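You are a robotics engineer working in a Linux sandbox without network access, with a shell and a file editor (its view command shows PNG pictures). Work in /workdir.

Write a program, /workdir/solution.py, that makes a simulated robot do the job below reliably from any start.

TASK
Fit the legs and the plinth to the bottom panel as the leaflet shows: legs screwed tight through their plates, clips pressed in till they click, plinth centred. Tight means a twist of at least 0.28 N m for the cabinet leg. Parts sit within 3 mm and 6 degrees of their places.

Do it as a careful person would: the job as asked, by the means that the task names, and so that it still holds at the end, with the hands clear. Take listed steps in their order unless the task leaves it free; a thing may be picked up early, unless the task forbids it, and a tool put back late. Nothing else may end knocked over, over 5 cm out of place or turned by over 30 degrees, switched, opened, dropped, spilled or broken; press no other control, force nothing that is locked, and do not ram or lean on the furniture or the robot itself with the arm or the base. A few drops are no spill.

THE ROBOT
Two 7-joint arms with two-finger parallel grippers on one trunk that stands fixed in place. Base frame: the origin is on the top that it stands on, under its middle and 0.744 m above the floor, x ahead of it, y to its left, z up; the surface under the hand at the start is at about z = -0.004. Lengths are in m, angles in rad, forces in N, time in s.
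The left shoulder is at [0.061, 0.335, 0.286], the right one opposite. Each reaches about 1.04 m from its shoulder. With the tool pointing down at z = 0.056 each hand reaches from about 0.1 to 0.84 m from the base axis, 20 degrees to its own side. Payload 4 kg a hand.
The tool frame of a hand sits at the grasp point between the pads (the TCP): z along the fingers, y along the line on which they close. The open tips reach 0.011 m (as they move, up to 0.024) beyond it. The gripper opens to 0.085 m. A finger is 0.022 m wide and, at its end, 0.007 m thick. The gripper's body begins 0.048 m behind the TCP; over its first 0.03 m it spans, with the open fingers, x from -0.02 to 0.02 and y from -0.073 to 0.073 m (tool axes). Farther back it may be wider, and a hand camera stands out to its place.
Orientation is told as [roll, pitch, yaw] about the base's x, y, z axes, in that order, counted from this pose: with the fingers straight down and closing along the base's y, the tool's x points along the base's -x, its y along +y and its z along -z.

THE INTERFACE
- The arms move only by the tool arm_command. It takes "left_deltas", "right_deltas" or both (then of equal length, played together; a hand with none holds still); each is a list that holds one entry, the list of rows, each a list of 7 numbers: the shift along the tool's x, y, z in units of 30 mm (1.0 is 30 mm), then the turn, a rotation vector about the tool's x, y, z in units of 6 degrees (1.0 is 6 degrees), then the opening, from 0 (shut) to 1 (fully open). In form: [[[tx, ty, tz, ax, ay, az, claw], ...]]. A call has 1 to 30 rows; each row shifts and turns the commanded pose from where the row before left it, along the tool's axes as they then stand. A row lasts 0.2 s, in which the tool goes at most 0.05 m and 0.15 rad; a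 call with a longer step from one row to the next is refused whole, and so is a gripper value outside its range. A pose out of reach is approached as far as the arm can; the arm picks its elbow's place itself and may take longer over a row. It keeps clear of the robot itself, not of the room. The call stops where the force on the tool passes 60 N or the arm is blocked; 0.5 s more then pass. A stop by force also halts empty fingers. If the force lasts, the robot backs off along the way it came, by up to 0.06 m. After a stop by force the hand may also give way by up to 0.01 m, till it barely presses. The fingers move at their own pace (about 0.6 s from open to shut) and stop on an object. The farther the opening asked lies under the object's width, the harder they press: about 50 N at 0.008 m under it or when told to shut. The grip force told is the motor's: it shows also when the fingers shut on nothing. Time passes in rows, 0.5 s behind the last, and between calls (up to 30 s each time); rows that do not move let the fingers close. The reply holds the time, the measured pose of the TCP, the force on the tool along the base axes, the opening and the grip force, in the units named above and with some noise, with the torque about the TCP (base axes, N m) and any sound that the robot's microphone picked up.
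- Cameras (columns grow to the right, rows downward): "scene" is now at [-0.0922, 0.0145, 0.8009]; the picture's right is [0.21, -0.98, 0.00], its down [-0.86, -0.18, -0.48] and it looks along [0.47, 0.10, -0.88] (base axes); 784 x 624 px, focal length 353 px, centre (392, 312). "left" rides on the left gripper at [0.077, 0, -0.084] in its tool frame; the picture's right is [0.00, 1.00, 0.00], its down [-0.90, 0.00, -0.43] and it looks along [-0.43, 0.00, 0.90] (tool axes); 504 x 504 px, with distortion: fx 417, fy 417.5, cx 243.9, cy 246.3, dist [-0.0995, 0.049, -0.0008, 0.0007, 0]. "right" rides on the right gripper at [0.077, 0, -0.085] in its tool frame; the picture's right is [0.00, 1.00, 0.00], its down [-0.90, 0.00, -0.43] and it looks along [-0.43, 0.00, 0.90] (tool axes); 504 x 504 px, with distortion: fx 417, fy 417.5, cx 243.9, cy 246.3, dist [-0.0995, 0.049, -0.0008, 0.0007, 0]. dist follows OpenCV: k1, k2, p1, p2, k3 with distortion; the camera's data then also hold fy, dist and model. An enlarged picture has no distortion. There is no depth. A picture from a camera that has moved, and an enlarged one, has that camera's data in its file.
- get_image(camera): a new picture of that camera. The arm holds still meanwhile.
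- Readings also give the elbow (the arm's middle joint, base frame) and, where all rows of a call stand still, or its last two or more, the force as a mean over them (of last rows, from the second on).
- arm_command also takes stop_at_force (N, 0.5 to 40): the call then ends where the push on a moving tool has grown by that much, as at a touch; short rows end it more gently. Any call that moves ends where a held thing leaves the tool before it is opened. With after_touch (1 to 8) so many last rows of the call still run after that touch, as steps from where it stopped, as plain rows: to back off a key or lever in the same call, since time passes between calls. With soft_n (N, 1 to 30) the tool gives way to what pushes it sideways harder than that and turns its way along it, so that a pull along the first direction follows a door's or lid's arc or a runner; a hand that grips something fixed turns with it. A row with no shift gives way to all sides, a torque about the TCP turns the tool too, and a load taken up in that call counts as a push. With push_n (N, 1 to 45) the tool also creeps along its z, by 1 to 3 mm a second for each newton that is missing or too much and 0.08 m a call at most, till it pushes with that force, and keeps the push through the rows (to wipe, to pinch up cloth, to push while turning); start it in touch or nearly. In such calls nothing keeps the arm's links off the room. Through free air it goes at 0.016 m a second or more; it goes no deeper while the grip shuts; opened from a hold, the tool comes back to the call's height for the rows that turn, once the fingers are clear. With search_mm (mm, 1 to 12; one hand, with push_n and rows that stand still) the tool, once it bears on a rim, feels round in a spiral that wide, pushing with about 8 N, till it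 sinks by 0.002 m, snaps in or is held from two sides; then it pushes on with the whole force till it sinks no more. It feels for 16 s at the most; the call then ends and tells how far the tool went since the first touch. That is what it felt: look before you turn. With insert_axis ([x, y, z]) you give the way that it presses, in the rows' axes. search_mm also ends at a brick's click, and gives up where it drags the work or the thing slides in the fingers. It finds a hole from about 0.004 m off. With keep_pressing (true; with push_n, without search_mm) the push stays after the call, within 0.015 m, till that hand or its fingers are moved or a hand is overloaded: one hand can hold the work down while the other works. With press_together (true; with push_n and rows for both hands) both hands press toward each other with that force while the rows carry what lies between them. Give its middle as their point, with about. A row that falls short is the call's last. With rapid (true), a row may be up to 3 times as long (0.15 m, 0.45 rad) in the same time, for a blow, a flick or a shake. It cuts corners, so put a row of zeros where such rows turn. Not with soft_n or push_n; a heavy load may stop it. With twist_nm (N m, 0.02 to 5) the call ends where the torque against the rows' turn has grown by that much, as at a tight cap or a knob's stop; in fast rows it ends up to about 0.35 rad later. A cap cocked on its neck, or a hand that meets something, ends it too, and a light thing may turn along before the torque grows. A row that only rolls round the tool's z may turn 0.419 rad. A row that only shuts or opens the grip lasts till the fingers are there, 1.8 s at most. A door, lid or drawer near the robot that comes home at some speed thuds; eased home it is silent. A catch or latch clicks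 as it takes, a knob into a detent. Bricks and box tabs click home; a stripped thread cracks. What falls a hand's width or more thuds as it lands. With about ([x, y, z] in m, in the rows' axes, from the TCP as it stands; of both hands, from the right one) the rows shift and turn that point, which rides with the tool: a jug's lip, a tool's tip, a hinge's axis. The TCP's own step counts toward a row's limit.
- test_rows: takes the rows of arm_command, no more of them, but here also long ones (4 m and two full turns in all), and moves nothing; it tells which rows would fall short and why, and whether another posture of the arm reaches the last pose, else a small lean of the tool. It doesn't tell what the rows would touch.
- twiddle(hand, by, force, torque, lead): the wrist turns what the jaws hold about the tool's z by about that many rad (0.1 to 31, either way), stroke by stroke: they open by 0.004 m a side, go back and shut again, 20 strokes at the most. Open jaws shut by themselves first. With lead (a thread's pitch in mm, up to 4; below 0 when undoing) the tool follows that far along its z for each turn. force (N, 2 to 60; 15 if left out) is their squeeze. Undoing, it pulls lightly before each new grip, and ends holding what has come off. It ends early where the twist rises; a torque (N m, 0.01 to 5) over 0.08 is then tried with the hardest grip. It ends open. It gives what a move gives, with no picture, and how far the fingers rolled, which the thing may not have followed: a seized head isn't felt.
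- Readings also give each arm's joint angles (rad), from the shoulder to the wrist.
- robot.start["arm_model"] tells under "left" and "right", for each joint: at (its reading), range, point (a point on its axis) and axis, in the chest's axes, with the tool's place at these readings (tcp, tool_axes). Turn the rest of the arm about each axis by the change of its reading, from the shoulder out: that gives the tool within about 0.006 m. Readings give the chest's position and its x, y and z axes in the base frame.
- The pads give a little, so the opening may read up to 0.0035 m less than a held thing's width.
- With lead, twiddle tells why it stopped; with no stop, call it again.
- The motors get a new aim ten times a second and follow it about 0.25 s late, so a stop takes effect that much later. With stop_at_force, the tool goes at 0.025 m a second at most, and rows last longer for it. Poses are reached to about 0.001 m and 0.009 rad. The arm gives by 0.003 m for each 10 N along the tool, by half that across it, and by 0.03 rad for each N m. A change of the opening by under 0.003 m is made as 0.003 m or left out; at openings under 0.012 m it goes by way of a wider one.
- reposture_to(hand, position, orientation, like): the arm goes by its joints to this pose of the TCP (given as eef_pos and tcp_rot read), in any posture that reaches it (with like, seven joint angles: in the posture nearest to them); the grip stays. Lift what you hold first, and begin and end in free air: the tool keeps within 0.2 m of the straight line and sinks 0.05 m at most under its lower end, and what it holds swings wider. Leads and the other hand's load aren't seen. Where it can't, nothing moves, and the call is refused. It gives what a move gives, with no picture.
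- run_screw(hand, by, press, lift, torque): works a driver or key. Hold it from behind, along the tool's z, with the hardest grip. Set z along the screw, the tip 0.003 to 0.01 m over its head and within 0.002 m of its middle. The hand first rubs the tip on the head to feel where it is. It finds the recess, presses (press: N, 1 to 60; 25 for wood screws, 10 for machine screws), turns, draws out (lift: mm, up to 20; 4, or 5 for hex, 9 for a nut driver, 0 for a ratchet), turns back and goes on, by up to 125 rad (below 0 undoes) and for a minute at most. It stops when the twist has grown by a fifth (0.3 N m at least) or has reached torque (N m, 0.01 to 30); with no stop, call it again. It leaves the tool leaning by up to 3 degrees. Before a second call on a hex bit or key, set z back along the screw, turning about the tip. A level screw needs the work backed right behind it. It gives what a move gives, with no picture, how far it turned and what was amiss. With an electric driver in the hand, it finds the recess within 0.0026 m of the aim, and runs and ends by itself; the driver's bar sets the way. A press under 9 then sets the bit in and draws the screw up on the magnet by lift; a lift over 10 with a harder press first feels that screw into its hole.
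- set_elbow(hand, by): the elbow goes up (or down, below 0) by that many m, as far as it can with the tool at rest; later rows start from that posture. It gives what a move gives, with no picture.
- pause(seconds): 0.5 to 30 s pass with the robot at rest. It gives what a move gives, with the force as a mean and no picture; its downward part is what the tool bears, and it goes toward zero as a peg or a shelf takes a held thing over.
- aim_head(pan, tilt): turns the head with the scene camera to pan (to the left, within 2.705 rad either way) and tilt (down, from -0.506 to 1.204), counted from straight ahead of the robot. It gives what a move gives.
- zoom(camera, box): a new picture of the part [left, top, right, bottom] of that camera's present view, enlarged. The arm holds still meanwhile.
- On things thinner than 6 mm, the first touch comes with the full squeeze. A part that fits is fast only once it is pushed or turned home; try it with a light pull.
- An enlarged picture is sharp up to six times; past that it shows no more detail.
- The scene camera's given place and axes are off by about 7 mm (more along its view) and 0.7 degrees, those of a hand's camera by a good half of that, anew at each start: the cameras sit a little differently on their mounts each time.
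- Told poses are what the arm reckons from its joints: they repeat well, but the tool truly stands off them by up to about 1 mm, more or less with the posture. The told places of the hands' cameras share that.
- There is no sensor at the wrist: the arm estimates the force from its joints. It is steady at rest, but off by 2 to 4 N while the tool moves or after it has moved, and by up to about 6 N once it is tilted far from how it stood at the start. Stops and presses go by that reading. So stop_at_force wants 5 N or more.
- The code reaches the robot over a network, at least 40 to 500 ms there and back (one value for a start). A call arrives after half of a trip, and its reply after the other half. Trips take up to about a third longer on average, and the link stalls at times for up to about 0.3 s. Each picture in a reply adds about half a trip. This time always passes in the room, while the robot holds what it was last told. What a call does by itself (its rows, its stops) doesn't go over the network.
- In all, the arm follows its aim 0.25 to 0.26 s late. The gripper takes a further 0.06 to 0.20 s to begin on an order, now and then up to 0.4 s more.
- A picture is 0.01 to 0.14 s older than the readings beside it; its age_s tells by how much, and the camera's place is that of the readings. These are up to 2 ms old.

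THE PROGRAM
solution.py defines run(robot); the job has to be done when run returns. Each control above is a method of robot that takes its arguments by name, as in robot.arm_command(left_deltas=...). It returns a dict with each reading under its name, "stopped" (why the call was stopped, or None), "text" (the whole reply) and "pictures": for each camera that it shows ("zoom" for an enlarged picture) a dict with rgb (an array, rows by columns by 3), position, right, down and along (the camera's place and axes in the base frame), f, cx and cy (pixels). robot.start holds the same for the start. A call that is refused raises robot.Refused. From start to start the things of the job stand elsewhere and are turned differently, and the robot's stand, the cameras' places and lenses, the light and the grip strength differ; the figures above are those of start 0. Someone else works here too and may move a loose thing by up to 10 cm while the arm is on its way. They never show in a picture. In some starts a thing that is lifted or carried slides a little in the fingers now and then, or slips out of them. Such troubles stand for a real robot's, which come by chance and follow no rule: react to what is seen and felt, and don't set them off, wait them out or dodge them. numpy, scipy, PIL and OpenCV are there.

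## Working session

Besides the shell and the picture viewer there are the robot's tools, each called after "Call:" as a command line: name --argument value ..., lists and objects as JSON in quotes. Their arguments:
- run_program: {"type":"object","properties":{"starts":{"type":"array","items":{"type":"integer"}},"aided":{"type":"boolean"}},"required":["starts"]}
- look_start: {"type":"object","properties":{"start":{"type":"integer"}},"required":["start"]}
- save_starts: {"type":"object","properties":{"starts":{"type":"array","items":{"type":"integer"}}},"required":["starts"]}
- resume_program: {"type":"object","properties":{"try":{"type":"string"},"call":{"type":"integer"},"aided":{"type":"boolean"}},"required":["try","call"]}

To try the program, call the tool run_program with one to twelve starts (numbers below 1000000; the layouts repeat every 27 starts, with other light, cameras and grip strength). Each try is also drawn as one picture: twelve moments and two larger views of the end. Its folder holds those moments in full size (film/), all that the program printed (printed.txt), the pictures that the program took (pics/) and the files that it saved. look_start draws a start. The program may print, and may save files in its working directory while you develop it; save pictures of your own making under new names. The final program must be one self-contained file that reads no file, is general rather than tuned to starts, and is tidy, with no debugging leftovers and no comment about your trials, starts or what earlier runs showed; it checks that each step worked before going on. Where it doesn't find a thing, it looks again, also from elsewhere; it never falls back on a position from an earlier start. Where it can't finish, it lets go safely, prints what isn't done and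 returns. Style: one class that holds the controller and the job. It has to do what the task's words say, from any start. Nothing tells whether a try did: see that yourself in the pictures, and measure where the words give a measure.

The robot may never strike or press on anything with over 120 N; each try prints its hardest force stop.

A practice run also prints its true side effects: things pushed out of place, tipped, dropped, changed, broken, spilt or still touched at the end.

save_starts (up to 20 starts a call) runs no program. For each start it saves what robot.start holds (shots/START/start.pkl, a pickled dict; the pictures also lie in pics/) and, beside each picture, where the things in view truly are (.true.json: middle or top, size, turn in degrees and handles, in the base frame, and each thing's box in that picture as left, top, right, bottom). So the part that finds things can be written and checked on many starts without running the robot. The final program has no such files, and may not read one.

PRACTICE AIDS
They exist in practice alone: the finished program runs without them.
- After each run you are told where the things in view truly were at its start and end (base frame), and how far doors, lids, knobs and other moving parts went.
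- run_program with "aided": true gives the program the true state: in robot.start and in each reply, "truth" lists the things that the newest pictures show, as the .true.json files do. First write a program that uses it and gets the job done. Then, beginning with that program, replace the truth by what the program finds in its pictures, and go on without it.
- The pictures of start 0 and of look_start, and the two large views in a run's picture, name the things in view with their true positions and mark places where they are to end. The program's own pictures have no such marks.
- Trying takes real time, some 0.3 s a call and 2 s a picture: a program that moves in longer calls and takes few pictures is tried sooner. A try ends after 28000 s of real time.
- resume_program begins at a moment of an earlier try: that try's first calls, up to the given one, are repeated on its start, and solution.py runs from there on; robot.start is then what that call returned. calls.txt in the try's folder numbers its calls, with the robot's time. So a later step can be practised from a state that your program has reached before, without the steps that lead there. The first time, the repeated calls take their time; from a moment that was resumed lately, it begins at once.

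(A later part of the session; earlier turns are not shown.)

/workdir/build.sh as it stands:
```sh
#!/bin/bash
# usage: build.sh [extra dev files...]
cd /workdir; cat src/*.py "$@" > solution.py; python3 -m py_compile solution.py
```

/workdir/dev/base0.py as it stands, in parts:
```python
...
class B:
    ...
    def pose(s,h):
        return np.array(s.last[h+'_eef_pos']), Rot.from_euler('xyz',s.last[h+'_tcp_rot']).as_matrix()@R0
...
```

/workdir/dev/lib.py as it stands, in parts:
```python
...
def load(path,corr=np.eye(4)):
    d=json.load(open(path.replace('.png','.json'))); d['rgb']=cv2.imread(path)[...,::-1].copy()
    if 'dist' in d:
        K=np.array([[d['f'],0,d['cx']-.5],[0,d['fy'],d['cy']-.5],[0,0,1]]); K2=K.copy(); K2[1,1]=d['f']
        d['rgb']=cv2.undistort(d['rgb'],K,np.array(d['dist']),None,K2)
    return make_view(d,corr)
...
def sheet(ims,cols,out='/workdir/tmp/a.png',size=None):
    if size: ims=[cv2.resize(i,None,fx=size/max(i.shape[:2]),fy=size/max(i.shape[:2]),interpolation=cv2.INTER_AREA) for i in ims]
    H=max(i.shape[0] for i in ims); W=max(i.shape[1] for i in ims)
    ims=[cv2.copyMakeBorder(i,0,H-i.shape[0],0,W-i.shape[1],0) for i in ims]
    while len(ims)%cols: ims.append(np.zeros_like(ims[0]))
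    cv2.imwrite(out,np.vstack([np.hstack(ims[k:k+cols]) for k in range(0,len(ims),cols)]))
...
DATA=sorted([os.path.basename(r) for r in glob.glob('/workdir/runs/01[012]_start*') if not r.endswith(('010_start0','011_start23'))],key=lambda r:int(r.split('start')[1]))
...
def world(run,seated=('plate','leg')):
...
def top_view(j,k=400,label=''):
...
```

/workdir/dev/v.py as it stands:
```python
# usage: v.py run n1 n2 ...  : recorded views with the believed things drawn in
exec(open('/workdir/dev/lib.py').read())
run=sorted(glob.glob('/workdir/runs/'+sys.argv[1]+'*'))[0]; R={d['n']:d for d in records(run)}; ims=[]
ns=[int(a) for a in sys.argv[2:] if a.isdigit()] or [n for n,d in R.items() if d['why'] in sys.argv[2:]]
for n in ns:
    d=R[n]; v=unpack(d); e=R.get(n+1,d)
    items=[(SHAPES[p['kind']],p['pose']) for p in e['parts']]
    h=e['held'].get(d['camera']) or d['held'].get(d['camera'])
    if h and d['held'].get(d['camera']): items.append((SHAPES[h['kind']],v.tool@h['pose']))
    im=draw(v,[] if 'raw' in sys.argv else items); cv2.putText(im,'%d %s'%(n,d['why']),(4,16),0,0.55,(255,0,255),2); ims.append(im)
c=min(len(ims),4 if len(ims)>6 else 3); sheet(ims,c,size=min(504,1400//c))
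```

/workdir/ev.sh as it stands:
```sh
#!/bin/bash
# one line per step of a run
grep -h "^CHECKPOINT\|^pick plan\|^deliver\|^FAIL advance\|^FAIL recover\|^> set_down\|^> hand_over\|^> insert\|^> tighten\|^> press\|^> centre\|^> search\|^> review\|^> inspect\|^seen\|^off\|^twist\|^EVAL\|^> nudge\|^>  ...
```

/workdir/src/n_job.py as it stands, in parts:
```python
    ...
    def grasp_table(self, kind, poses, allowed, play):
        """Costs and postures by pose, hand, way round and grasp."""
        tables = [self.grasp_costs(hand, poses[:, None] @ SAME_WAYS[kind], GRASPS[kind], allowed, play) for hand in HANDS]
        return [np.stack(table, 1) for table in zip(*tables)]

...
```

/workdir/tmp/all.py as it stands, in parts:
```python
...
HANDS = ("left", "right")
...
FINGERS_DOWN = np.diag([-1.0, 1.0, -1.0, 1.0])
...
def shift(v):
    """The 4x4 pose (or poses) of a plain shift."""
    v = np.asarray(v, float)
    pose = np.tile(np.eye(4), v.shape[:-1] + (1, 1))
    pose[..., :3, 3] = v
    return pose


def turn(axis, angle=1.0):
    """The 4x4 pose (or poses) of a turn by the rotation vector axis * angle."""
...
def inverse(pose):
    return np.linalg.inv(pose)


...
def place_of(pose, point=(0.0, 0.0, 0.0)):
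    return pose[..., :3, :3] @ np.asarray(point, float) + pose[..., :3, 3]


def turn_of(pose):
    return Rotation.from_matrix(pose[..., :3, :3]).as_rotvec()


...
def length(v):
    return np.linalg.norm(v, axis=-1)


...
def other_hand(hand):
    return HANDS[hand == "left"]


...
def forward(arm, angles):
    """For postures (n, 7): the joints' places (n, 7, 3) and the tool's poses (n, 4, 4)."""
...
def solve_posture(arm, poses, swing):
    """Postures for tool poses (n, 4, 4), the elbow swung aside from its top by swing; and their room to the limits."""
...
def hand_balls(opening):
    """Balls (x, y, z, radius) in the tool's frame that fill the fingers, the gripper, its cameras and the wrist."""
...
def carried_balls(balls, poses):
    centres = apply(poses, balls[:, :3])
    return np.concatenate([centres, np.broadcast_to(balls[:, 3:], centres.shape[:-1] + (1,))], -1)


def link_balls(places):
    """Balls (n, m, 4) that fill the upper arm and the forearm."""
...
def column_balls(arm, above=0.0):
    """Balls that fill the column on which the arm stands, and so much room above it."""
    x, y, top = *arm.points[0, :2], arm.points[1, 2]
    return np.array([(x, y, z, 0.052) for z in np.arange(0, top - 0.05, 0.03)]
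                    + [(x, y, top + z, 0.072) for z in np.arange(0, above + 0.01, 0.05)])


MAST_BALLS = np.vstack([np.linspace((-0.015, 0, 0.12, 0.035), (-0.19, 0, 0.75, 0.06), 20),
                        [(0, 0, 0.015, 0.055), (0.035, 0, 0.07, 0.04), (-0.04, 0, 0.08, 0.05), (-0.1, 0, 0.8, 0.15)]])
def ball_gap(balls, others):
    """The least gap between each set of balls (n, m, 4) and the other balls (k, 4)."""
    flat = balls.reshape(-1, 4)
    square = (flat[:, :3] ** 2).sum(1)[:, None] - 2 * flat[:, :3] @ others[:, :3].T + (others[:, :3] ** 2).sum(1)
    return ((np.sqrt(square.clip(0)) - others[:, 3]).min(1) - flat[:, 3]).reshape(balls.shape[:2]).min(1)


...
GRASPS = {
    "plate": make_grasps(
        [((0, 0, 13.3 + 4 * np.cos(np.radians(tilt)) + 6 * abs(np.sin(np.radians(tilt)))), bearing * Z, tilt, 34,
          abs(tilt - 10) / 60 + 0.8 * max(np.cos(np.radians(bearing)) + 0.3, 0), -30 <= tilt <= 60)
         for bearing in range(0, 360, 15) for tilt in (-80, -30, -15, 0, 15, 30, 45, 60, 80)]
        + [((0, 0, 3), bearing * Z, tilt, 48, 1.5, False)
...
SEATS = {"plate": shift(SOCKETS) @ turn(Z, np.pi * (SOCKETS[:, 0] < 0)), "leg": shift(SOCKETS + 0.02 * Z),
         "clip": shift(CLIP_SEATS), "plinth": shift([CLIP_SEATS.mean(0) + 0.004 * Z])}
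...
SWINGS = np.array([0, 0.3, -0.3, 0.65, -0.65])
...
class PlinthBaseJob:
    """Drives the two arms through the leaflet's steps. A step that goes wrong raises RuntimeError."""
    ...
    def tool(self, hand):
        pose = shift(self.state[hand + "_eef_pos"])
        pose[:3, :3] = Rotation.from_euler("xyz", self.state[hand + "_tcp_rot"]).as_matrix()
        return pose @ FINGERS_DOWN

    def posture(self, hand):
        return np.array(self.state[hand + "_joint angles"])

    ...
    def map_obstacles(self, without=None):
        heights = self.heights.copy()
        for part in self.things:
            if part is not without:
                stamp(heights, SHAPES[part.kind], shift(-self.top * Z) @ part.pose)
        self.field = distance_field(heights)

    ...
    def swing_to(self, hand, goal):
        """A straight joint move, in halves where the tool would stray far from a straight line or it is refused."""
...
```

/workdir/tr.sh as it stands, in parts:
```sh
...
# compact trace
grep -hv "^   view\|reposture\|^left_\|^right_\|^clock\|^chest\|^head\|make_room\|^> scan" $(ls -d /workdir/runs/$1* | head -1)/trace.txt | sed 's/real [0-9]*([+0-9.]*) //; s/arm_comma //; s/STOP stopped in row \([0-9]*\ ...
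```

```bash
cd /workdir && export OMP_NUM_THREADS=1; tail -3 tmp/clip_plan.txt; cat > dev/t27.py <<'E'
exec(open('dev/lib.py').read()); log=lambda *a:None
ims=[]
for run in DATA:
    s=run.split('start')[1]
    if s not in sys.argv[1:]: continue
    j=world(run); j.map_obstacles(); ims.append(top_view(j,310,s)); G=GRASPS['clip']
    c=j.grasp_table('clip',j.panel.pose@SEATS['clip'],G.final,0.003)[0].min(2)
    seats=place_of(j.panel.pose@SEATS['clip'])
    print(s,'seat to left column',np.round(length((seats-j.arm['left'].points[0])[:,:2]),3))
    for k in range(2):
        for h in range(2): print('   seat',k,HANDS[h],sorted({(int(G.width[g]*1e3),(g%108)//3*10-180) for g in np.flatnonzero(c[k,h]<9)}))
sheet(ims,3)
E
python3 dev/t27.py 5 14 19 21 22 24 | sed 's/), (/ /g; s/, /:/g'
```

```text
21 | l1.4=1.1/60 NONE[0.42 1.05] P0.9 P0.2 1
22 | l0.7H6.0=0.2/30 l0.5H6.0=0.2/10 P0.5 P1.6 3
23 | l0.7H5.8=0.1/10 l2.3=0.8/40 P0.2 P0.2 2
5 seat to left column [0.113 0.081]
   seat 0 left []
   seat 0 right []
   seat 1 left []
   seat 1 right []
14 seat to left column [0.191 0.27 ]
   seat 0 left [(19:np.int64(-20) 19:np.int64(20) 19:np.int64(30) 19:np.int64(40))]
   seat 0 right [(19:np.int64(-20) 19:np.int64(-10) 19:np.int64(0) 19:np.int64(10) 19:np.int64(20) 19:np.int64(30) 19:np.int64(40) 34:np.int64(0) 34:np.int64(50) 34:np.int64(60))]
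   seat 1 left [(19:np.int64(-10) 19:np.int64(0) 19:np.int64(10) 34:np.int64(-10) 34:np.int64(0) 34:np.int64(10) 34:np.int64(50) 34:np.int64(60))]
   seat 1 right [(19:np.int64(-20) 19:np.int64(-10) 19:np.int64(0) 19:np.int64(10) 19:np.int64(20) 34:np.int64(-30) 34:np.int64(-20) 34:np.int64(-10) 34:np.int64(0) 34:np.int64(10) 34:np.int64(20) 34:np.int64(30) 34:np.int64(40) 34:np.int64(50) 34:np.int64(60))]
19 seat to left column [0.272 0.334]
   seat 0 left [(19:np.int64(-20) 19:np.int64(-10) 19:np.int64(0) 19:np.int64(10) 19:np.int64(20) 19:np.int64(30) 19:np.int64(40) 34:np.int64(0))]
   seat 0 right [(19:np.int64(-20) 19:np.int64(-10) 19:np.int64(0) 19:np.int64(10) 19:np.int64(20) 19:np.int64(30) 19:np.int64(40) 34:np.int64(-20) 34:np.int64(-10) 34:np.int64(0) 34:np.int64(10) 34:np.int64(20))]
   seat 1 left [(19:np.int64(-20) 19:np.int64(-10) 19:np.int64(0) 19:np.int64(10) 19:np.int64(20) 34:np.int64(-20) 34:np.int64(-10) 34:np.int64(0) 34:np.int64(10) 34:np.int64(20))]
   seat 1 right [(19:np.int64(-20) 19:np.int64(-10) 19:np.int64(0) 19:np.int64(10) 19:np.int64(20) 19:np.int64(30) 19:np.int64(40) 34:np.int64(-40) 34:np.int64(-30) 34:np.int64(-20) 34:np.int64(-10) 34:np.int64(0) 34:np.int64(10) 34:np.int64(20) 34:np.int64(30) 34:np.int64(40) 34:np.int64(50))]
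21 seat to left column [0.359 0.279]
   seat 0 left [(19:np.int64(-20) 19:np.int64(-10) 19:np.int64(0) 19:np.int64(10) 19:np.int64(20) 34:np.int64(-40) 34:np.int64(-30) 34:np.int64(-20) 34:np.int64(-10) 34:np.int64(0) 34:np.int64(10) 34:np.int64(20) 34:np.int64(30) 34:np.int64(40) 34:np.int64(50) 34:np.int64(60))]
   seat 0 right []
   seat 1 left [(19:np.int64(-20) 19:np.int64(-10) 19:np.int64(0) 19:np.int64(10) 19:np.int64(20) 19:np.int64(30) 19:np.int64(40) 34:np.int64(-10) 34:np.int64(0) 34:np.int64(10))]
   seat 1 right []
22 seat to left column [0.3   0.247]
   seat 0 left [(19:np.int64(-10) 19:np.int64(0) 19:np.int64(10) 34:np.int64(-10) 34:np.int64(0) 34:np.int64(10))]
   seat 0 right [(19:np.int64(30) 19:np.int64(40))]
   seat 1 left [(19:np.int64(-20) 19:np.int64(-10) 19:np.int64(0) 19:np.int64(10) 19:np.int64(20) 19:np.int64(30) 19:np.int64(40) 34:np.int64(0))]
   seat 1 right [(19:np.int64(-10) 19:np.int64(10))]
24 seat to left column [0.134 0.167]
   seat 0 left [(19:np.int64(40))]
   seat 0 right [(19:np.int64(30) 19:np.int64(40))]
   seat 1 left []
   seat 1 right [(19:np.int64(-10) 19:np.int64(10))]
```

View /workdir/tmp/a.png

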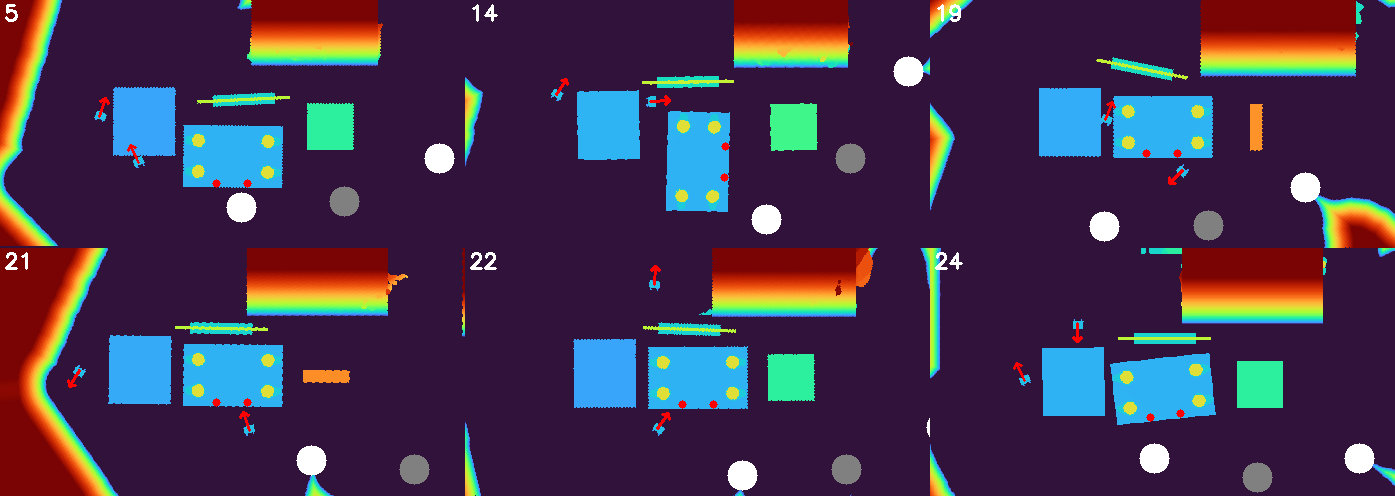

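```bash
cd /workdir && export OMP_NUM_THREADS=1; ./ev.sh 023_start3 | cut -c1-150 | awk 'NF>2' | head -48; grep -B6 "FAIL pick the fingers met" runs/023_start3/trace.txt | grep view | awk '{print $2}' | paste -sd' '
```

```text
68 plate @0.565,0.259 0.73/1.14 pick r 0.3/0.3
84 plate insert (-0.2 -1.0 -0.5)
95 plate @0.156,0.454 0.72/1.14 pick r 1.0/1.0
110 plate insert (0.9 -0.6 5.0) (0.8 0.2 5.1) (-0.1 -0.3 -1.9)
132 plate @0.474,0.458 0.67/1.07 pick l 0.5/0.5 !! stopped in row 4 (left hand): the held thing left the too
147 plate @0.472,0.457 0.69/1.07 pick l 0.9/1.6
162 plate insert (-0.6 0.7 -2.2)
176 plate @0.328,-0.569 0.18/0.39 !! the plate is not where it was
191 plate search @0.542,0.059 0.77/1.11 pick r 1.2/1.8
256 plate insert !! stopped (right hand): the held thing left the tool; the c
259 plate @0.378,-0.101 0.74/1.06 pick l 1.7/3.8
276 plate insert (0.8 0.5 5.7) (-1.1 0.1 -1.8)
292 plate review
299 leg @0.485,-0.405 0.55/0.78 pick r 0.3/0.3
314 leg insert (-1.9 -0.1 2.4)
326 leg @0.322,-0.481 0.62/0.83 pick r 1.0/5.1
341 leg [inf 4 None] set_down
348 leg @0.419,-0.27 0.59/0.81 !! no way to take the leg to a seat
355 leg @0.165,-0.27 0.61/0.77 pick r 1.7/2.3 !! reposture_to was refused: it found no way there; nothing 
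363 leg @0.42,-0.27 0.55/0.77 !! no way to take the leg to a seat
369 leg @0.164,-0.272 0.54/0.73 pick r 3.8/6.8 !! reposture_to was refused: it found no way there; nothing 
379 leg @0.281,-0.657 0.65/0.87 pick r 4.1/5.8 !! the fingers met something beside the leg
393 leg @0.42,-0.272 0.62/0.83 !! no way to take the leg to a seat
400 leg @0.163,-0.273 0.56/0.69 pick r 5.1/7.6 !! no clear way for the right arm
406 leg @0.276,-0.656 0.62/0.81 pick l 3.6/6.2 !! the fingers met something beside the leg
421 leg @0.42,-0.271 0.59/0.81 !! no way to take the leg to a seat
430 leg @0.164,-0.272 0.57/0.77 pick r 4.6/6.8 !! reposture_to was refused: it found no way there; nothing 
445 leg @0.276,-0.657 0.54/0.70 pick l 3.3/5.6 !! the fingers met something beside the leg
461 leg @0.421,-0.27 0.61/0.83 !! no way to take the leg to a seat
469 leg @0.163,-0.273 0.60/0.73 pick r 5.3/8.3 !! reposture_to was refused: it found no way there; nothing 
477 leg @0.276,-0.656 0.59/0.77 pick l 3.0/4.5 !! stopped in row 4 (left hand): the arm was blocked; the co
497 leg insert (-1.9 0.5 0.7)
508 leg @0.413,-0.635 0.12/0.48 !! the leg is not where it was
521 leg @0.325,-0.624 0.25/0.42 !! the leg is not where it was
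533 leg @0.421,-0.271 0.57/0.83 !! no way to take the leg to a seat
540 leg @0.163,-0.272 0.57/0.76 pick r 2.5/3.4 !! reposture_to was refused: it found no way there; nothing 
551 leg @0.42,-0.272 0.55/0.81 !! no way to take the leg to a seat
557 leg @0.163,-0.273 0.58/0.74 pick r 3.1/4.3 !! no clear way for the right arm
564 leg @0.42,-0.272 0.56/0.82 !! no way to take the leg to a seat
571 leg @0.164,-0.272 0.62/0.79 pick r 5.0/7.8 !! no clear way for the right arm
579 leg @0.42,-0.272 0.64/0.84 !! no way to take the leg to a seat
585 leg @0.164,-0.273 0.48/0.61 pick r 3.6/5.0
599 leg insert (-1.4 0.9 1.9)
610 leg @0.421,-0.272 0.58/0.80 !! no way to take the leg to a seat
617 leg @0.42,-0.27 0.63/0.87 !! no way to take the leg to a seat
623 leg @0.421,-0.271 0.61/0.88 !! no way to take the leg to a seat
632 leg @0.42,-0.272 0.62/0.86 !! no way to take the leg to a seat
644 leg @0.421,-0.271 0.60/0.82 !! no way to take the leg to a seat
150 151 161 162 172 173
```

```bash
cd /workdir && export OMP_NUM_THREADS=1; awk '/CHECKPOINT 348/,/CHECKPOINT 363/' runs/023_start3/trace.txt | grep "view\|REFUSED\|reposture\|pick plan" | sed 's/real [0-9]*([+0-9.]*) //; s/F \[.*dq/dq/' | cut -c1-290;  grep REFUSED runs/023_start*/trace.txt | sed -E "s/.*start([0-9]*).*'hand': '(.).*'position': array\((.*)\), 'orientation.*'like': array\((.*)\).*/\1 \2 \3 \4/" | tr -s ' '| head -20; python3 dev/v.py 023_start3 $(awk '/CHECKPOINT 348/,/CHECKPOINT 363/' runs/023_start3/trace.txt | grep "view" | awk '{print $2}' | sed -n '1p;4p') 147 151 162 173
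```

```text
   #349 t=815.5(+6.3) reposture r p [0.3977, -0.2174, 0.1526] dq 1.68 off 0.01 q [ 0.63  0.36  0.01  2.07  0.5   0.82 -2.04]  
   view 135 right scan pics/390_zoom.png
   view 136 right scan pics/392_zoom.png
   view 137 right scan pics/394_zoom.png
   #356 t=828.2(+6.6) reposture r p [0.2135, -0.2471, 0.1439] dq 0.74 off 0.04 q [ 0.62  0.36  0.04  2.21  0.05  1.07 -2.69]  
   view 138 right scan pics/397_zoom.png
   view 139 right scan pics/399_zoom.png
   view 140 right scan pics/401_zoom.png
pick plan right 1.7 of 2.3 p=(-4.6 0.0 69.7) r=(0.0 -20.0 0.0)
   #362 t=838.3(+5.6) reposture r p [0.3054, -0.3587, 0.1634] dq 0.83 off 0.06 q [-0.23  0.27  0.25  2.17 -0.36  1.03 -2.7 ]  
   REFUSED reposture_to reposture_to was refused: it found no way there; nothing moved {'hand': 'right', 'position': array([ 0.169, -0.342,  0.093]), 'orientation': array([-0.   ,  1.099, -1.524]), 'like': array([-0.896,  0.929,  0.373,  2.306, -0.525,  1.178, -2.821])}
   #363 t=840.9(+2.6) reposture r p [0.2221, -0.372, 0.1084] dq 0.33 off 0.00 q [-0.57  0.6   0.31  2.24 -0.44  1.1  -2.76]  
   REFUSED reposture_to reposture_to was refused: it found no way there; nothing moved {'hand': 'right', 'position': array([ 0.169, -0.342,  0.093]), 'orientation': array([-0.   ,  1.099, -1.524]), 'like': array([-0.896,  0.929,  0.373,  2.306, -0.525,  1.178, -2.821])}
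FAIL pick reposture_to was refused: it found no way there; nothing moved
FAIL advance reposture_to was refused: it found no way there; nothing moved
0 l [0.426, 0.433, 0.117] [-1.126, 0.563, -0.565, 2.144, -0.509, 0.531, -1.171]
25 l [0.267, 0.823, 1.039] [ 1.727, -0.891, 0.113, 0.045, 0.379, 1.052, -0.585]
25 l [0.18 , 0.519, 1.134] [ 1.919, -0.656, 0.052, 0.15 , 0.112, 1.182, -0.651]
3 r [ 0.169, -0.342, 0.093] [-0.896, 0.929, 0.373, 2.306, -0.525, 1.178, -2.821]
3 r [ 0.169, -0.342, 0.093] [-0.896, 0.929, 0.373, 2.306, -0.525, 1.178, -2.821]
3 r [ 0.168, -0.346, 0.089] [-0.643, 1.069, 0.75 , 2.303, -0.646, 1.373, -2.518]
3 r [ 0.168, -0.346, 0.089] [-0.643, 1.069, 0.75 , 2.303, -0.646, 1.373, -2.518]
3 r [ 0.168, -0.346, 0.089] [-0.643, 1.069, 0.75 , 2.303, -0.646, 1.373, -2.518]
3 r [ 0.169, -0.346, 0.09 ] [-0.576, 0.97 , 0.823, 2.382, -0.675, 1.294, -2.515]
3 r [ 0.169, -0.346, 0.09 ] [-0.576, 0.97 , 0.823, 2.382, -0.675, 1.294, -2.515]
3 r [ 0.169, -0.346, 0.09 ] [-0.576, 0.97 , 0.823, 2.382, -0.675, 1.294, -2.515]
3 r [ 0.169, -0.345, 0.09 ] [-0.559, 0.951, 0.838, 2.399, -0.682, 1.28 , -2.514]
3 r [ 0.169, -0.345, 0.09 ] [-0.559, 0.951, 0.838, 2.399, -0.682, 1.28 , -2.514]
3 r [ 0.166, -0.339, 0.1 ] [-1.455, 0.934, -0.371, 2.3 , -0.142, 0.981, 2.821]
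3 r [ 0.166, -0.339, 0.1 ] [-1.455, 0.934, -0.371, 2.3 , -0.142, 0.981, 2.821]
3 r [ 0.166, -0.339, 0.1 ] [-1.455, 0.934, -0.371, 2.3 , -0.142, 0.981, 2.821]
6 l [0.197, 0.348, 0.111] [-0.058, 0.755, 1.037, 2.37 , -0.642, 1.284, -2.597]
7 r [ 0.015, -0.26 , 0.411] [ 2.722, -0.192, -0.147, 1.879, 0.217, 2.032, -2.311]
7 r [ 0.015, -0.26 , 0.411] [ 2.722, -0.192, -0.147, 1.879, 0.217, 2.032, -2.311]
8 r [ 0.281, -0.077, 0.175] [ 0.76 , 0.44 , 0.699, 2.221, -1.004, 1.221, -0.457]
```

View /workdir/tmp/a.png

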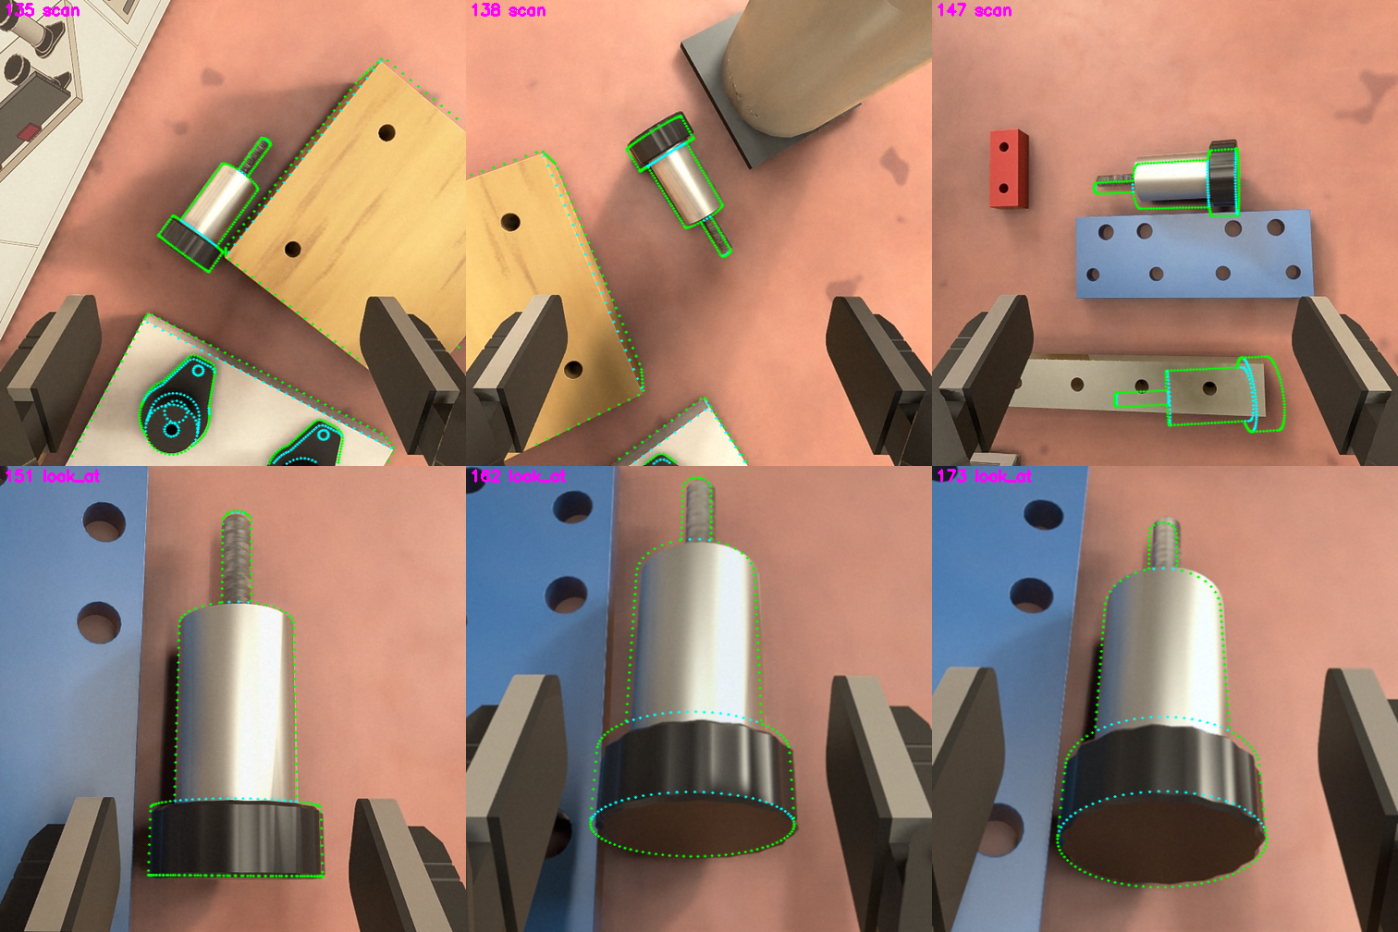

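```bash
cd /workdir && cat > dev/e10.py <<'E'
def run(robot):
    j=PlinthBaseJob(robot); rnd=np.random.default_rng(1); out=[]
    col=j.arm['left'].points[0]*[1,1,0]; cb=column_balls(j.arm['left'])
    for hand in HANDS:
        if hand=='right': j.swing_to('left',np.array([1.6,-0.15,0,1.75,0,1.4,0])*j.arm['left'].sense+[0,0,0,0,0,0,j.posture('left')[6]])
        n=0
        while n<260:
            b=rnd.uniform(-1.3,0.7); p=col+rnd.uniform(0.07,0.19)*np.array([np.cos(b),np.sin(b),0])+rnd.uniform(0.02,0.15)*Z
            T=shift(p)@turn(Z,rnd.uniform(-np.pi,np.pi))@turn(Y,rnd.uniform(-0.7,1.1)*rnd.choice([1,0.4]))@FINGERS_DOWN
            a,room=solve_posture(j.arm[hand],np.repeat(T[None],5,0),SWINGS); ok=room>0.03
            if not ok.any(): continue
            g=ball_gap(carried_balls(hand_balls(0.04),T[None]),cb)[0]; pl=forward(j.arm[hand],a[ok])[0]
            g2=ball_gap(np.concatenate([link_balls(pl),np.c_[pl[:,5],np.full(len(pl),0.095)][:,None]],1),column_balls(j.arm[other_hand(hand)],0.4)).max()
            if g<-0.005 or g2<-0.035 or min(g,g2)>0.045 or ball_gap(link_balls(pl),MAST_BALLS).max()<0.03: continue
            s=inverse(j.tool(hand))@T
            r=robot.test_rows(**{hand+'_deltas':[[[*map(float,place_of(s)/0.03),*map(float,turn_of(s)/np.radians(6)),0.47]]]})
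            out.append((hand,T,g,g2,r['text'])); n+=1
    _pickle.dump((out,j.arm),open('cal.pkl','wb'))
E
./build.sh dev/trace.py dev/e10.py
```

```text
(no output)
```

Call:
run_program --starts '[2]' --aided true

```text
start 2: the program ran to its end; ended at 53 s after 522 calls; force stops 0; side effects: none; picture: runs/024_start2/film.png
truly, at the start (base frame, m): bottom panel middle [0.259, -0.166, 0.008], turned 71.0 degrees; leg plate middle [0.21, 0.286, 0.014], turned 20.0 degrees; leg plate middle [0.396, 0.139, 0.02], turned -81.0 degrees; leg plate middle [0.139, 0.06, 0.014], turned 176.0 degrees; leg plate middle [0.565, -0.025, 0.014], turned -1.0 degrees; plinth board middle [0.49, -0.116, 0.044], turned -75.0 degrees; cabinet leg middle [0.523, -0.327, 0.016], turned 29.0 degrees; cabinet leg middle [0.19, -0.448, 0.016], turned -4.0 degrees; cabinet leg middle [0.293, -0.552, 0.016], turned 134.0 degrees; cabinet leg middle [0.496, -0.525, 0.016], turned -30.0 degrees; plinth clip middle [0.508, 0.267, 0.009], turned -69.0 degrees; plinth clip middle [0.502, 0.104, 0.009], turned -32.0 degrees; plinth rest middle [0.49, -0.116, 0.013], turned -75.0 degrees; bush plate middle [0.448, -0.754, 0.006], turned -81.0 degrees; leg holder middle [0.396, -0.433, 0.02], turned -81.0 degrees; jig fence middle [0.54, -0.795, 0.007], turned -81.0 degrees
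truly, at the end (base frame, m): bottom panel middle [0.259, -0.166, 0.008], turned 71.0 degrees; leg plate middle [0.21, 0.286, 0.014], turned 20.0 degrees; leg plate middle [0.396, 0.139, 0.02], turned -81.0 degrees; leg plate middle [0.139, 0.06, 0.014], turned 176.0 degrees; leg plate middle [0.565, -0.025, 0.014], turned -1.0 degrees; plinth board middle [0.49, -0.116, 0.044], turned -75.0 degrees; cabinet leg middle [0.523, -0.327, 0.016], turned 29.0 degrees; cabinet leg middle [0.19, -0.448, 0.016], turned -4.0 degrees; cabinet leg middle [0.293, -0.552, 0.016], turned 134.0 degrees; cabinet leg middle [0.496, -0.525, 0.016], turned -30.0 degrees; plinth clip middle [0.508, 0.267, 0.009], turned -69.0 degrees; plinth clip middle [0.502, 0.104, 0.009], turned -32.0 degrees; bush plate middle [0.448, -0.754, 0.006], turned -81.0 degrees; leg holder middle [0.396, -0.433, 0.02], turned -81.0 degrees; jig fence middle [0.54, -0.795, 0.007], turned -81.0 degrees; side stop middle [0.404, -0.893, 0.008], turned -81.0 degrees
```

```bash
cd /workdir && export OMP_NUM_THREADS=1; cat > dev/t28.py <<'E'
exec(open('dev/lib.py').read()); import re,collections
out,arm=pickle.load(open('runs/024_start2/cal.pkl','rb'))
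C=collections.Counter((h,re.sub(r'-?\d+\.?\d*','N',t)[:330]) for h,T,g,g2,t in out)
for k,n in C.most_common(14): print(n,k)
E
python3 dev/t28.py
```

```text
215 ('left', 'every row is in reach')
107 ('right', 'right hand would fall short: row N (row N: joint N, N at its end (N is at the shoulder); short by N m and N rad; another posture of the arm reaches the last pose)')
75 ('right', 'every row is in reach')
39 ('right', "right hand would fall short: row N (row N: the arm would meet the robot's body; short by N m and N rad; another posture of the arm reaches the last pose)")
22 ('left', "left hand would fall short: row N (row N: the arm would meet the robot's body; short by N m and N rad; no clear posture reaches the last pose from here; it does with the tool turned by [N, N, N] rad about the base axes)")
16 ('right', 'right hand would fall short: row N (row N: joint N, N at its end (N is at the shoulder); short by N m and N rad; no clear posture reaches the last pose from here; it does with the tool turned by [N, N, N] rad about the base axes)')
11 ('right', "right hand would fall short: row N (row N: the arm would meet the robot's body; short by N m and N rad; no clear posture reaches the last pose from here; it does with the tool turned by [N, N, N] rad about the base axes)")
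9 ('left', 'left hand would fall short: row N (row N: joint N, N at its end (N is at the shoulder); short by N m and N rad; another posture of the arm reaches the last pose)')
5 ('right', "right hand would fall short: row N (row N: the arm would meet the robot's body; short by N m and N rad; no clear posture reaches the last pose from here)")
4 ('left', "left hand would fall short: row N (row N: the arm would meet the robot's body; short by N m and N rad; no clear posture reaches the last pose from here)")
4 ('left', "left hand would fall short: row N (row N: the arm would meet the robot's body; short by N m and N rad; another posture of the arm reaches the last pose)")
4 ('right', 'right hand would fall short: row N (row N: joint N, N at its end (N is at the shoulder); short by N m and N rad; no clear posture reaches the last pose from here)')
3 ('left', 'left hand would fall short: row N (row N: joint N at its end (N is at the shoulder); short by N m and N rad; no clear posture reaches the last pose from here)')
3 ('right', 'right hand would fall short: row N (row N: joint N, N, N at its end (N is at the shoulder); short by N m and N rad; another posture of the arm reaches the last pose)')
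```

```bash
cd /workdir && export OMP_NUM_THREADS=1; cat > dev/t28.py <<'E'
exec(open('dev/lib.py').read()); import re,collections
out,arm=pickle.load(open('runs/024_start2/cal.pkl','rb')); col=arm['left'].points[0]
for hand in HANDS:
    A=[o for o in out if o[0]==hand]; T=np.array([o[1] for o in A]); g=np.array([o[2] for o in A]); g2=np.array([o[3] for o in A]); ok=np.array(['no clear' not in o[4] for o in A])
    d=lambda p:length((place_of(T,p)-col)[:,:2])
    F={'g':g,'g2':g2,'tcp':d((0,0,0)),'z5':d((0,0,-.05)),'z10':d((0,0,-.1)),'z20':d((0,0,-.2)),'wrist':d((0,0,-.31)),'cam':d((.08,0,-.09))}
    print(hand,ok.sum(),(~ok).sum())
    for k,v in F.items(): print('  ',k,'ok lowest',np.round(np.sort(v[ok])[:5]*1e3),'bad',np.round(np.percentile(v[~ok],(0,25,50,75,90,100))*1e3))
    bad=~ok&(F['tcp']>0.095)
    print(np.round(np.c_[tuple(F.values())][bad]*1e3).astype(int)[:22].tolist())
E
python3 dev/t28.py
```

```text
left 228 32
   g ok lowest [-3. -2. -2. -2. -1.] bad [-4. -1.  6. 11. 15. 21.]
   g2 ok lowest [183. 185. 196. 197. 200.] bad [207. 403. 516. 583. 594. 604.]
   tcp ok lowest [75. 79. 81. 82. 85.] bad [ 72.  85.  97. 103. 109. 132.]
   z5 ok lowest [107. 110. 114. 115. 116.] bad [102. 112. 117. 121. 126. 128.]
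   z10 ok lowest [135. 138. 141. 141. 143.] bad [129. 137. 144. 149. 159. 166.]
   z20 ok lowest [175. 178. 180. 181. 183.] bad [183. 193. 209. 219. 236. 249.]
   wrist ok lowest [192. 198. 198. 199. 199.] bad [245. 261. 289. 305. 324. 342.]
   cam ok lowest [81. 83. 85. 86. 88.] bad [ 88. 103. 108. 123. 189. 195.]
[[11, 431, 95, 114, 137, 192, 257, 184], [10, 254, 96, 117, 147, 217, 301, 108], [7, 562, 100, 121, 146, 202, 267, 96], [0, 260, 100, 109, 129, 183, 253, 102], [9, 584, 103, 116, 139, 199, 273, 107], [11, 597, 108, 120, 145, 213, 300, 119], [10, 604, 113, 121, 144, 210, 296, 120], [4, 573, 103, 116, 136, 185, 245, 101], [10, 575, 99, 116, 144, 215, 302, 112], [13, 355, 120, 126, 146, 209, 292, 125], [16, 489, 101, 128, 161, 233, 318, 117], [21, 435, 109, 126, 149, 203, 269, 108], [2, 341, 132, 125, 133, 183, 263, 124], [13, 588, 95, 117, 141, 193, 253, 195], [15, 585, 103, 125, 151, 208, 274, 101], [-1, 596, 105, 111, 130, 192, 274, 108], [13, 207, 98, 121, 153, 226, 312, 114], [17, 486, 101, 121, 145, 199, 261, 195], [15, 498, 105, 119, 139, 190, 253, 104]]
right 224 36
   g ok lowest [-5. -5. -3. -3. -2.] bad [-5. -1.  3.  6.  8.  9.]
   g2 ok lowest [-35. -35. -34. -34. -33.] bad [-34. -27. -16.  40. 141. 172.]
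   tcp ok lowest [75. 80. 86. 88. 91.] bad [ 73.  91. 105. 121. 128. 132.]
   z5 ok lowest [ 98. 105. 111. 112. 112.] bad [ 83. 106. 113. 123. 127. 131.]
   z10 ok lowest [117. 118. 119. 121. 121.] bad [ 94. 115. 124. 130. 143. 162.]
   z20 ok lowest [116. 117. 123. 123. 128.] bad [113. 127. 135. 157. 216. 244.]
   wrist ok lowest [126. 127. 127. 128. 129.] bad [128. 137. 149. 204. 301. 336.]
   cam ok lowest [78. 83. 84. 86. 87.] bad [ 96. 117. 148. 173. 179. 182.]
[[6, 102, 108, 117, 136, 193, 266, 110], [-5, -32, 105, 109, 112, 121, 133, 103], [8, 61, 97, 110, 127, 171, 225, 176], [0, -21, 106, 110, 115, 128, 144, 167], [-4, -21, 109, 113, 118, 129, 142, 97], [-3, 46, 105, 110, 121, 157, 209, 159], [4, -26, 130, 131, 131, 134, 138, 145], [3, -17, 125, 126, 129, 136, 148, 132], [-4, -11, 129, 123, 121, 129, 154, 138], [0, -34, 111, 114, 116, 121, 128, 168], [7, -15, 121, 124, 128, 137, 150, 175], [9, 34, 97, 109, 124, 158, 200, 179], [4, -31, 127, 128, 129, 130, 132, 136], [-1, -33, 95, 101, 107, 119, 132, 180], [9, -17, 124, 127, 129, 136, 145, 174], [6, 16, 130, 130, 134, 150, 177, 136], [-4, -16, 110, 113, 117, 128, 145, 161], [3, -32, 126, 127, 128, 130, 133, 134], [3, 21, 114, 119, 127, 150, 185, 115], [-3, -13, 108, 114, 120, 135, 153, 96], [-4, -30, 123, 123, 123, 127, 136, 151], [2, -29, 132, 127, 124, 124, 135, 135]]
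```

```bash
cd /workdir && export OMP_NUM_THREADS=1; cat > dev/t28.py <<'E'
exec(open('dev/lib.py').read()); import re,collections
A,arm=pickle.load(open('runs/024_start2/cal.pkl','rb')); col=arm['left'].points[0]
T=np.array([o[1] for o in A]); g2=np.array([o[3] for o in A]); ok=np.array(['no clear' not in o[4] for o in A])
d=lambda p:length((place_of(T,p)-col)[:,:2]); res=[]
for a in np.arange(0,0.08,0.005):
  for b in np.arange(0.0,0.11,0.005):
    for c in (0,0.01,0.02):
      v=np.min([d((x,y,-b)) for x in(-c,c) for y in(-a,a)],0); R=np.sort(v[~ok])[-2]; res.append(((v[ok]<=R).sum(),a,b,c,R,v[~ok].max(),v[ok].min()))
for r in sorted(res)[:5]: print(np.round(r,4))
print(np.sort(g2[ok])[:40:4], np.sort(d((0,0,-.31))[ok])[:40:4])
E
python3 dev/t28.py
```

```text
[16.      0.035   0.03    0.      0.0963  0.0967  0.0867]
[17.      0.03    0.035   0.      0.1004  0.1023  0.0896]
[19.      0.025   0.04    0.      0.1061  0.1081  0.0922]
[20.      0.04    0.025   0.      0.0925  0.0934  0.0816]
[21.      0.035   0.035   0.      0.0993  0.1009  0.0882]
[-0.0348 -0.0332 -0.0311 -0.0304 -0.0298 -0.0292 -0.0284 -0.0264 -0.0253 -0.0248] [0.1256 0.1288 0.1308 0.1329 0.1338 0.1346 0.1355 0.1363 0.137  0.1389]
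```

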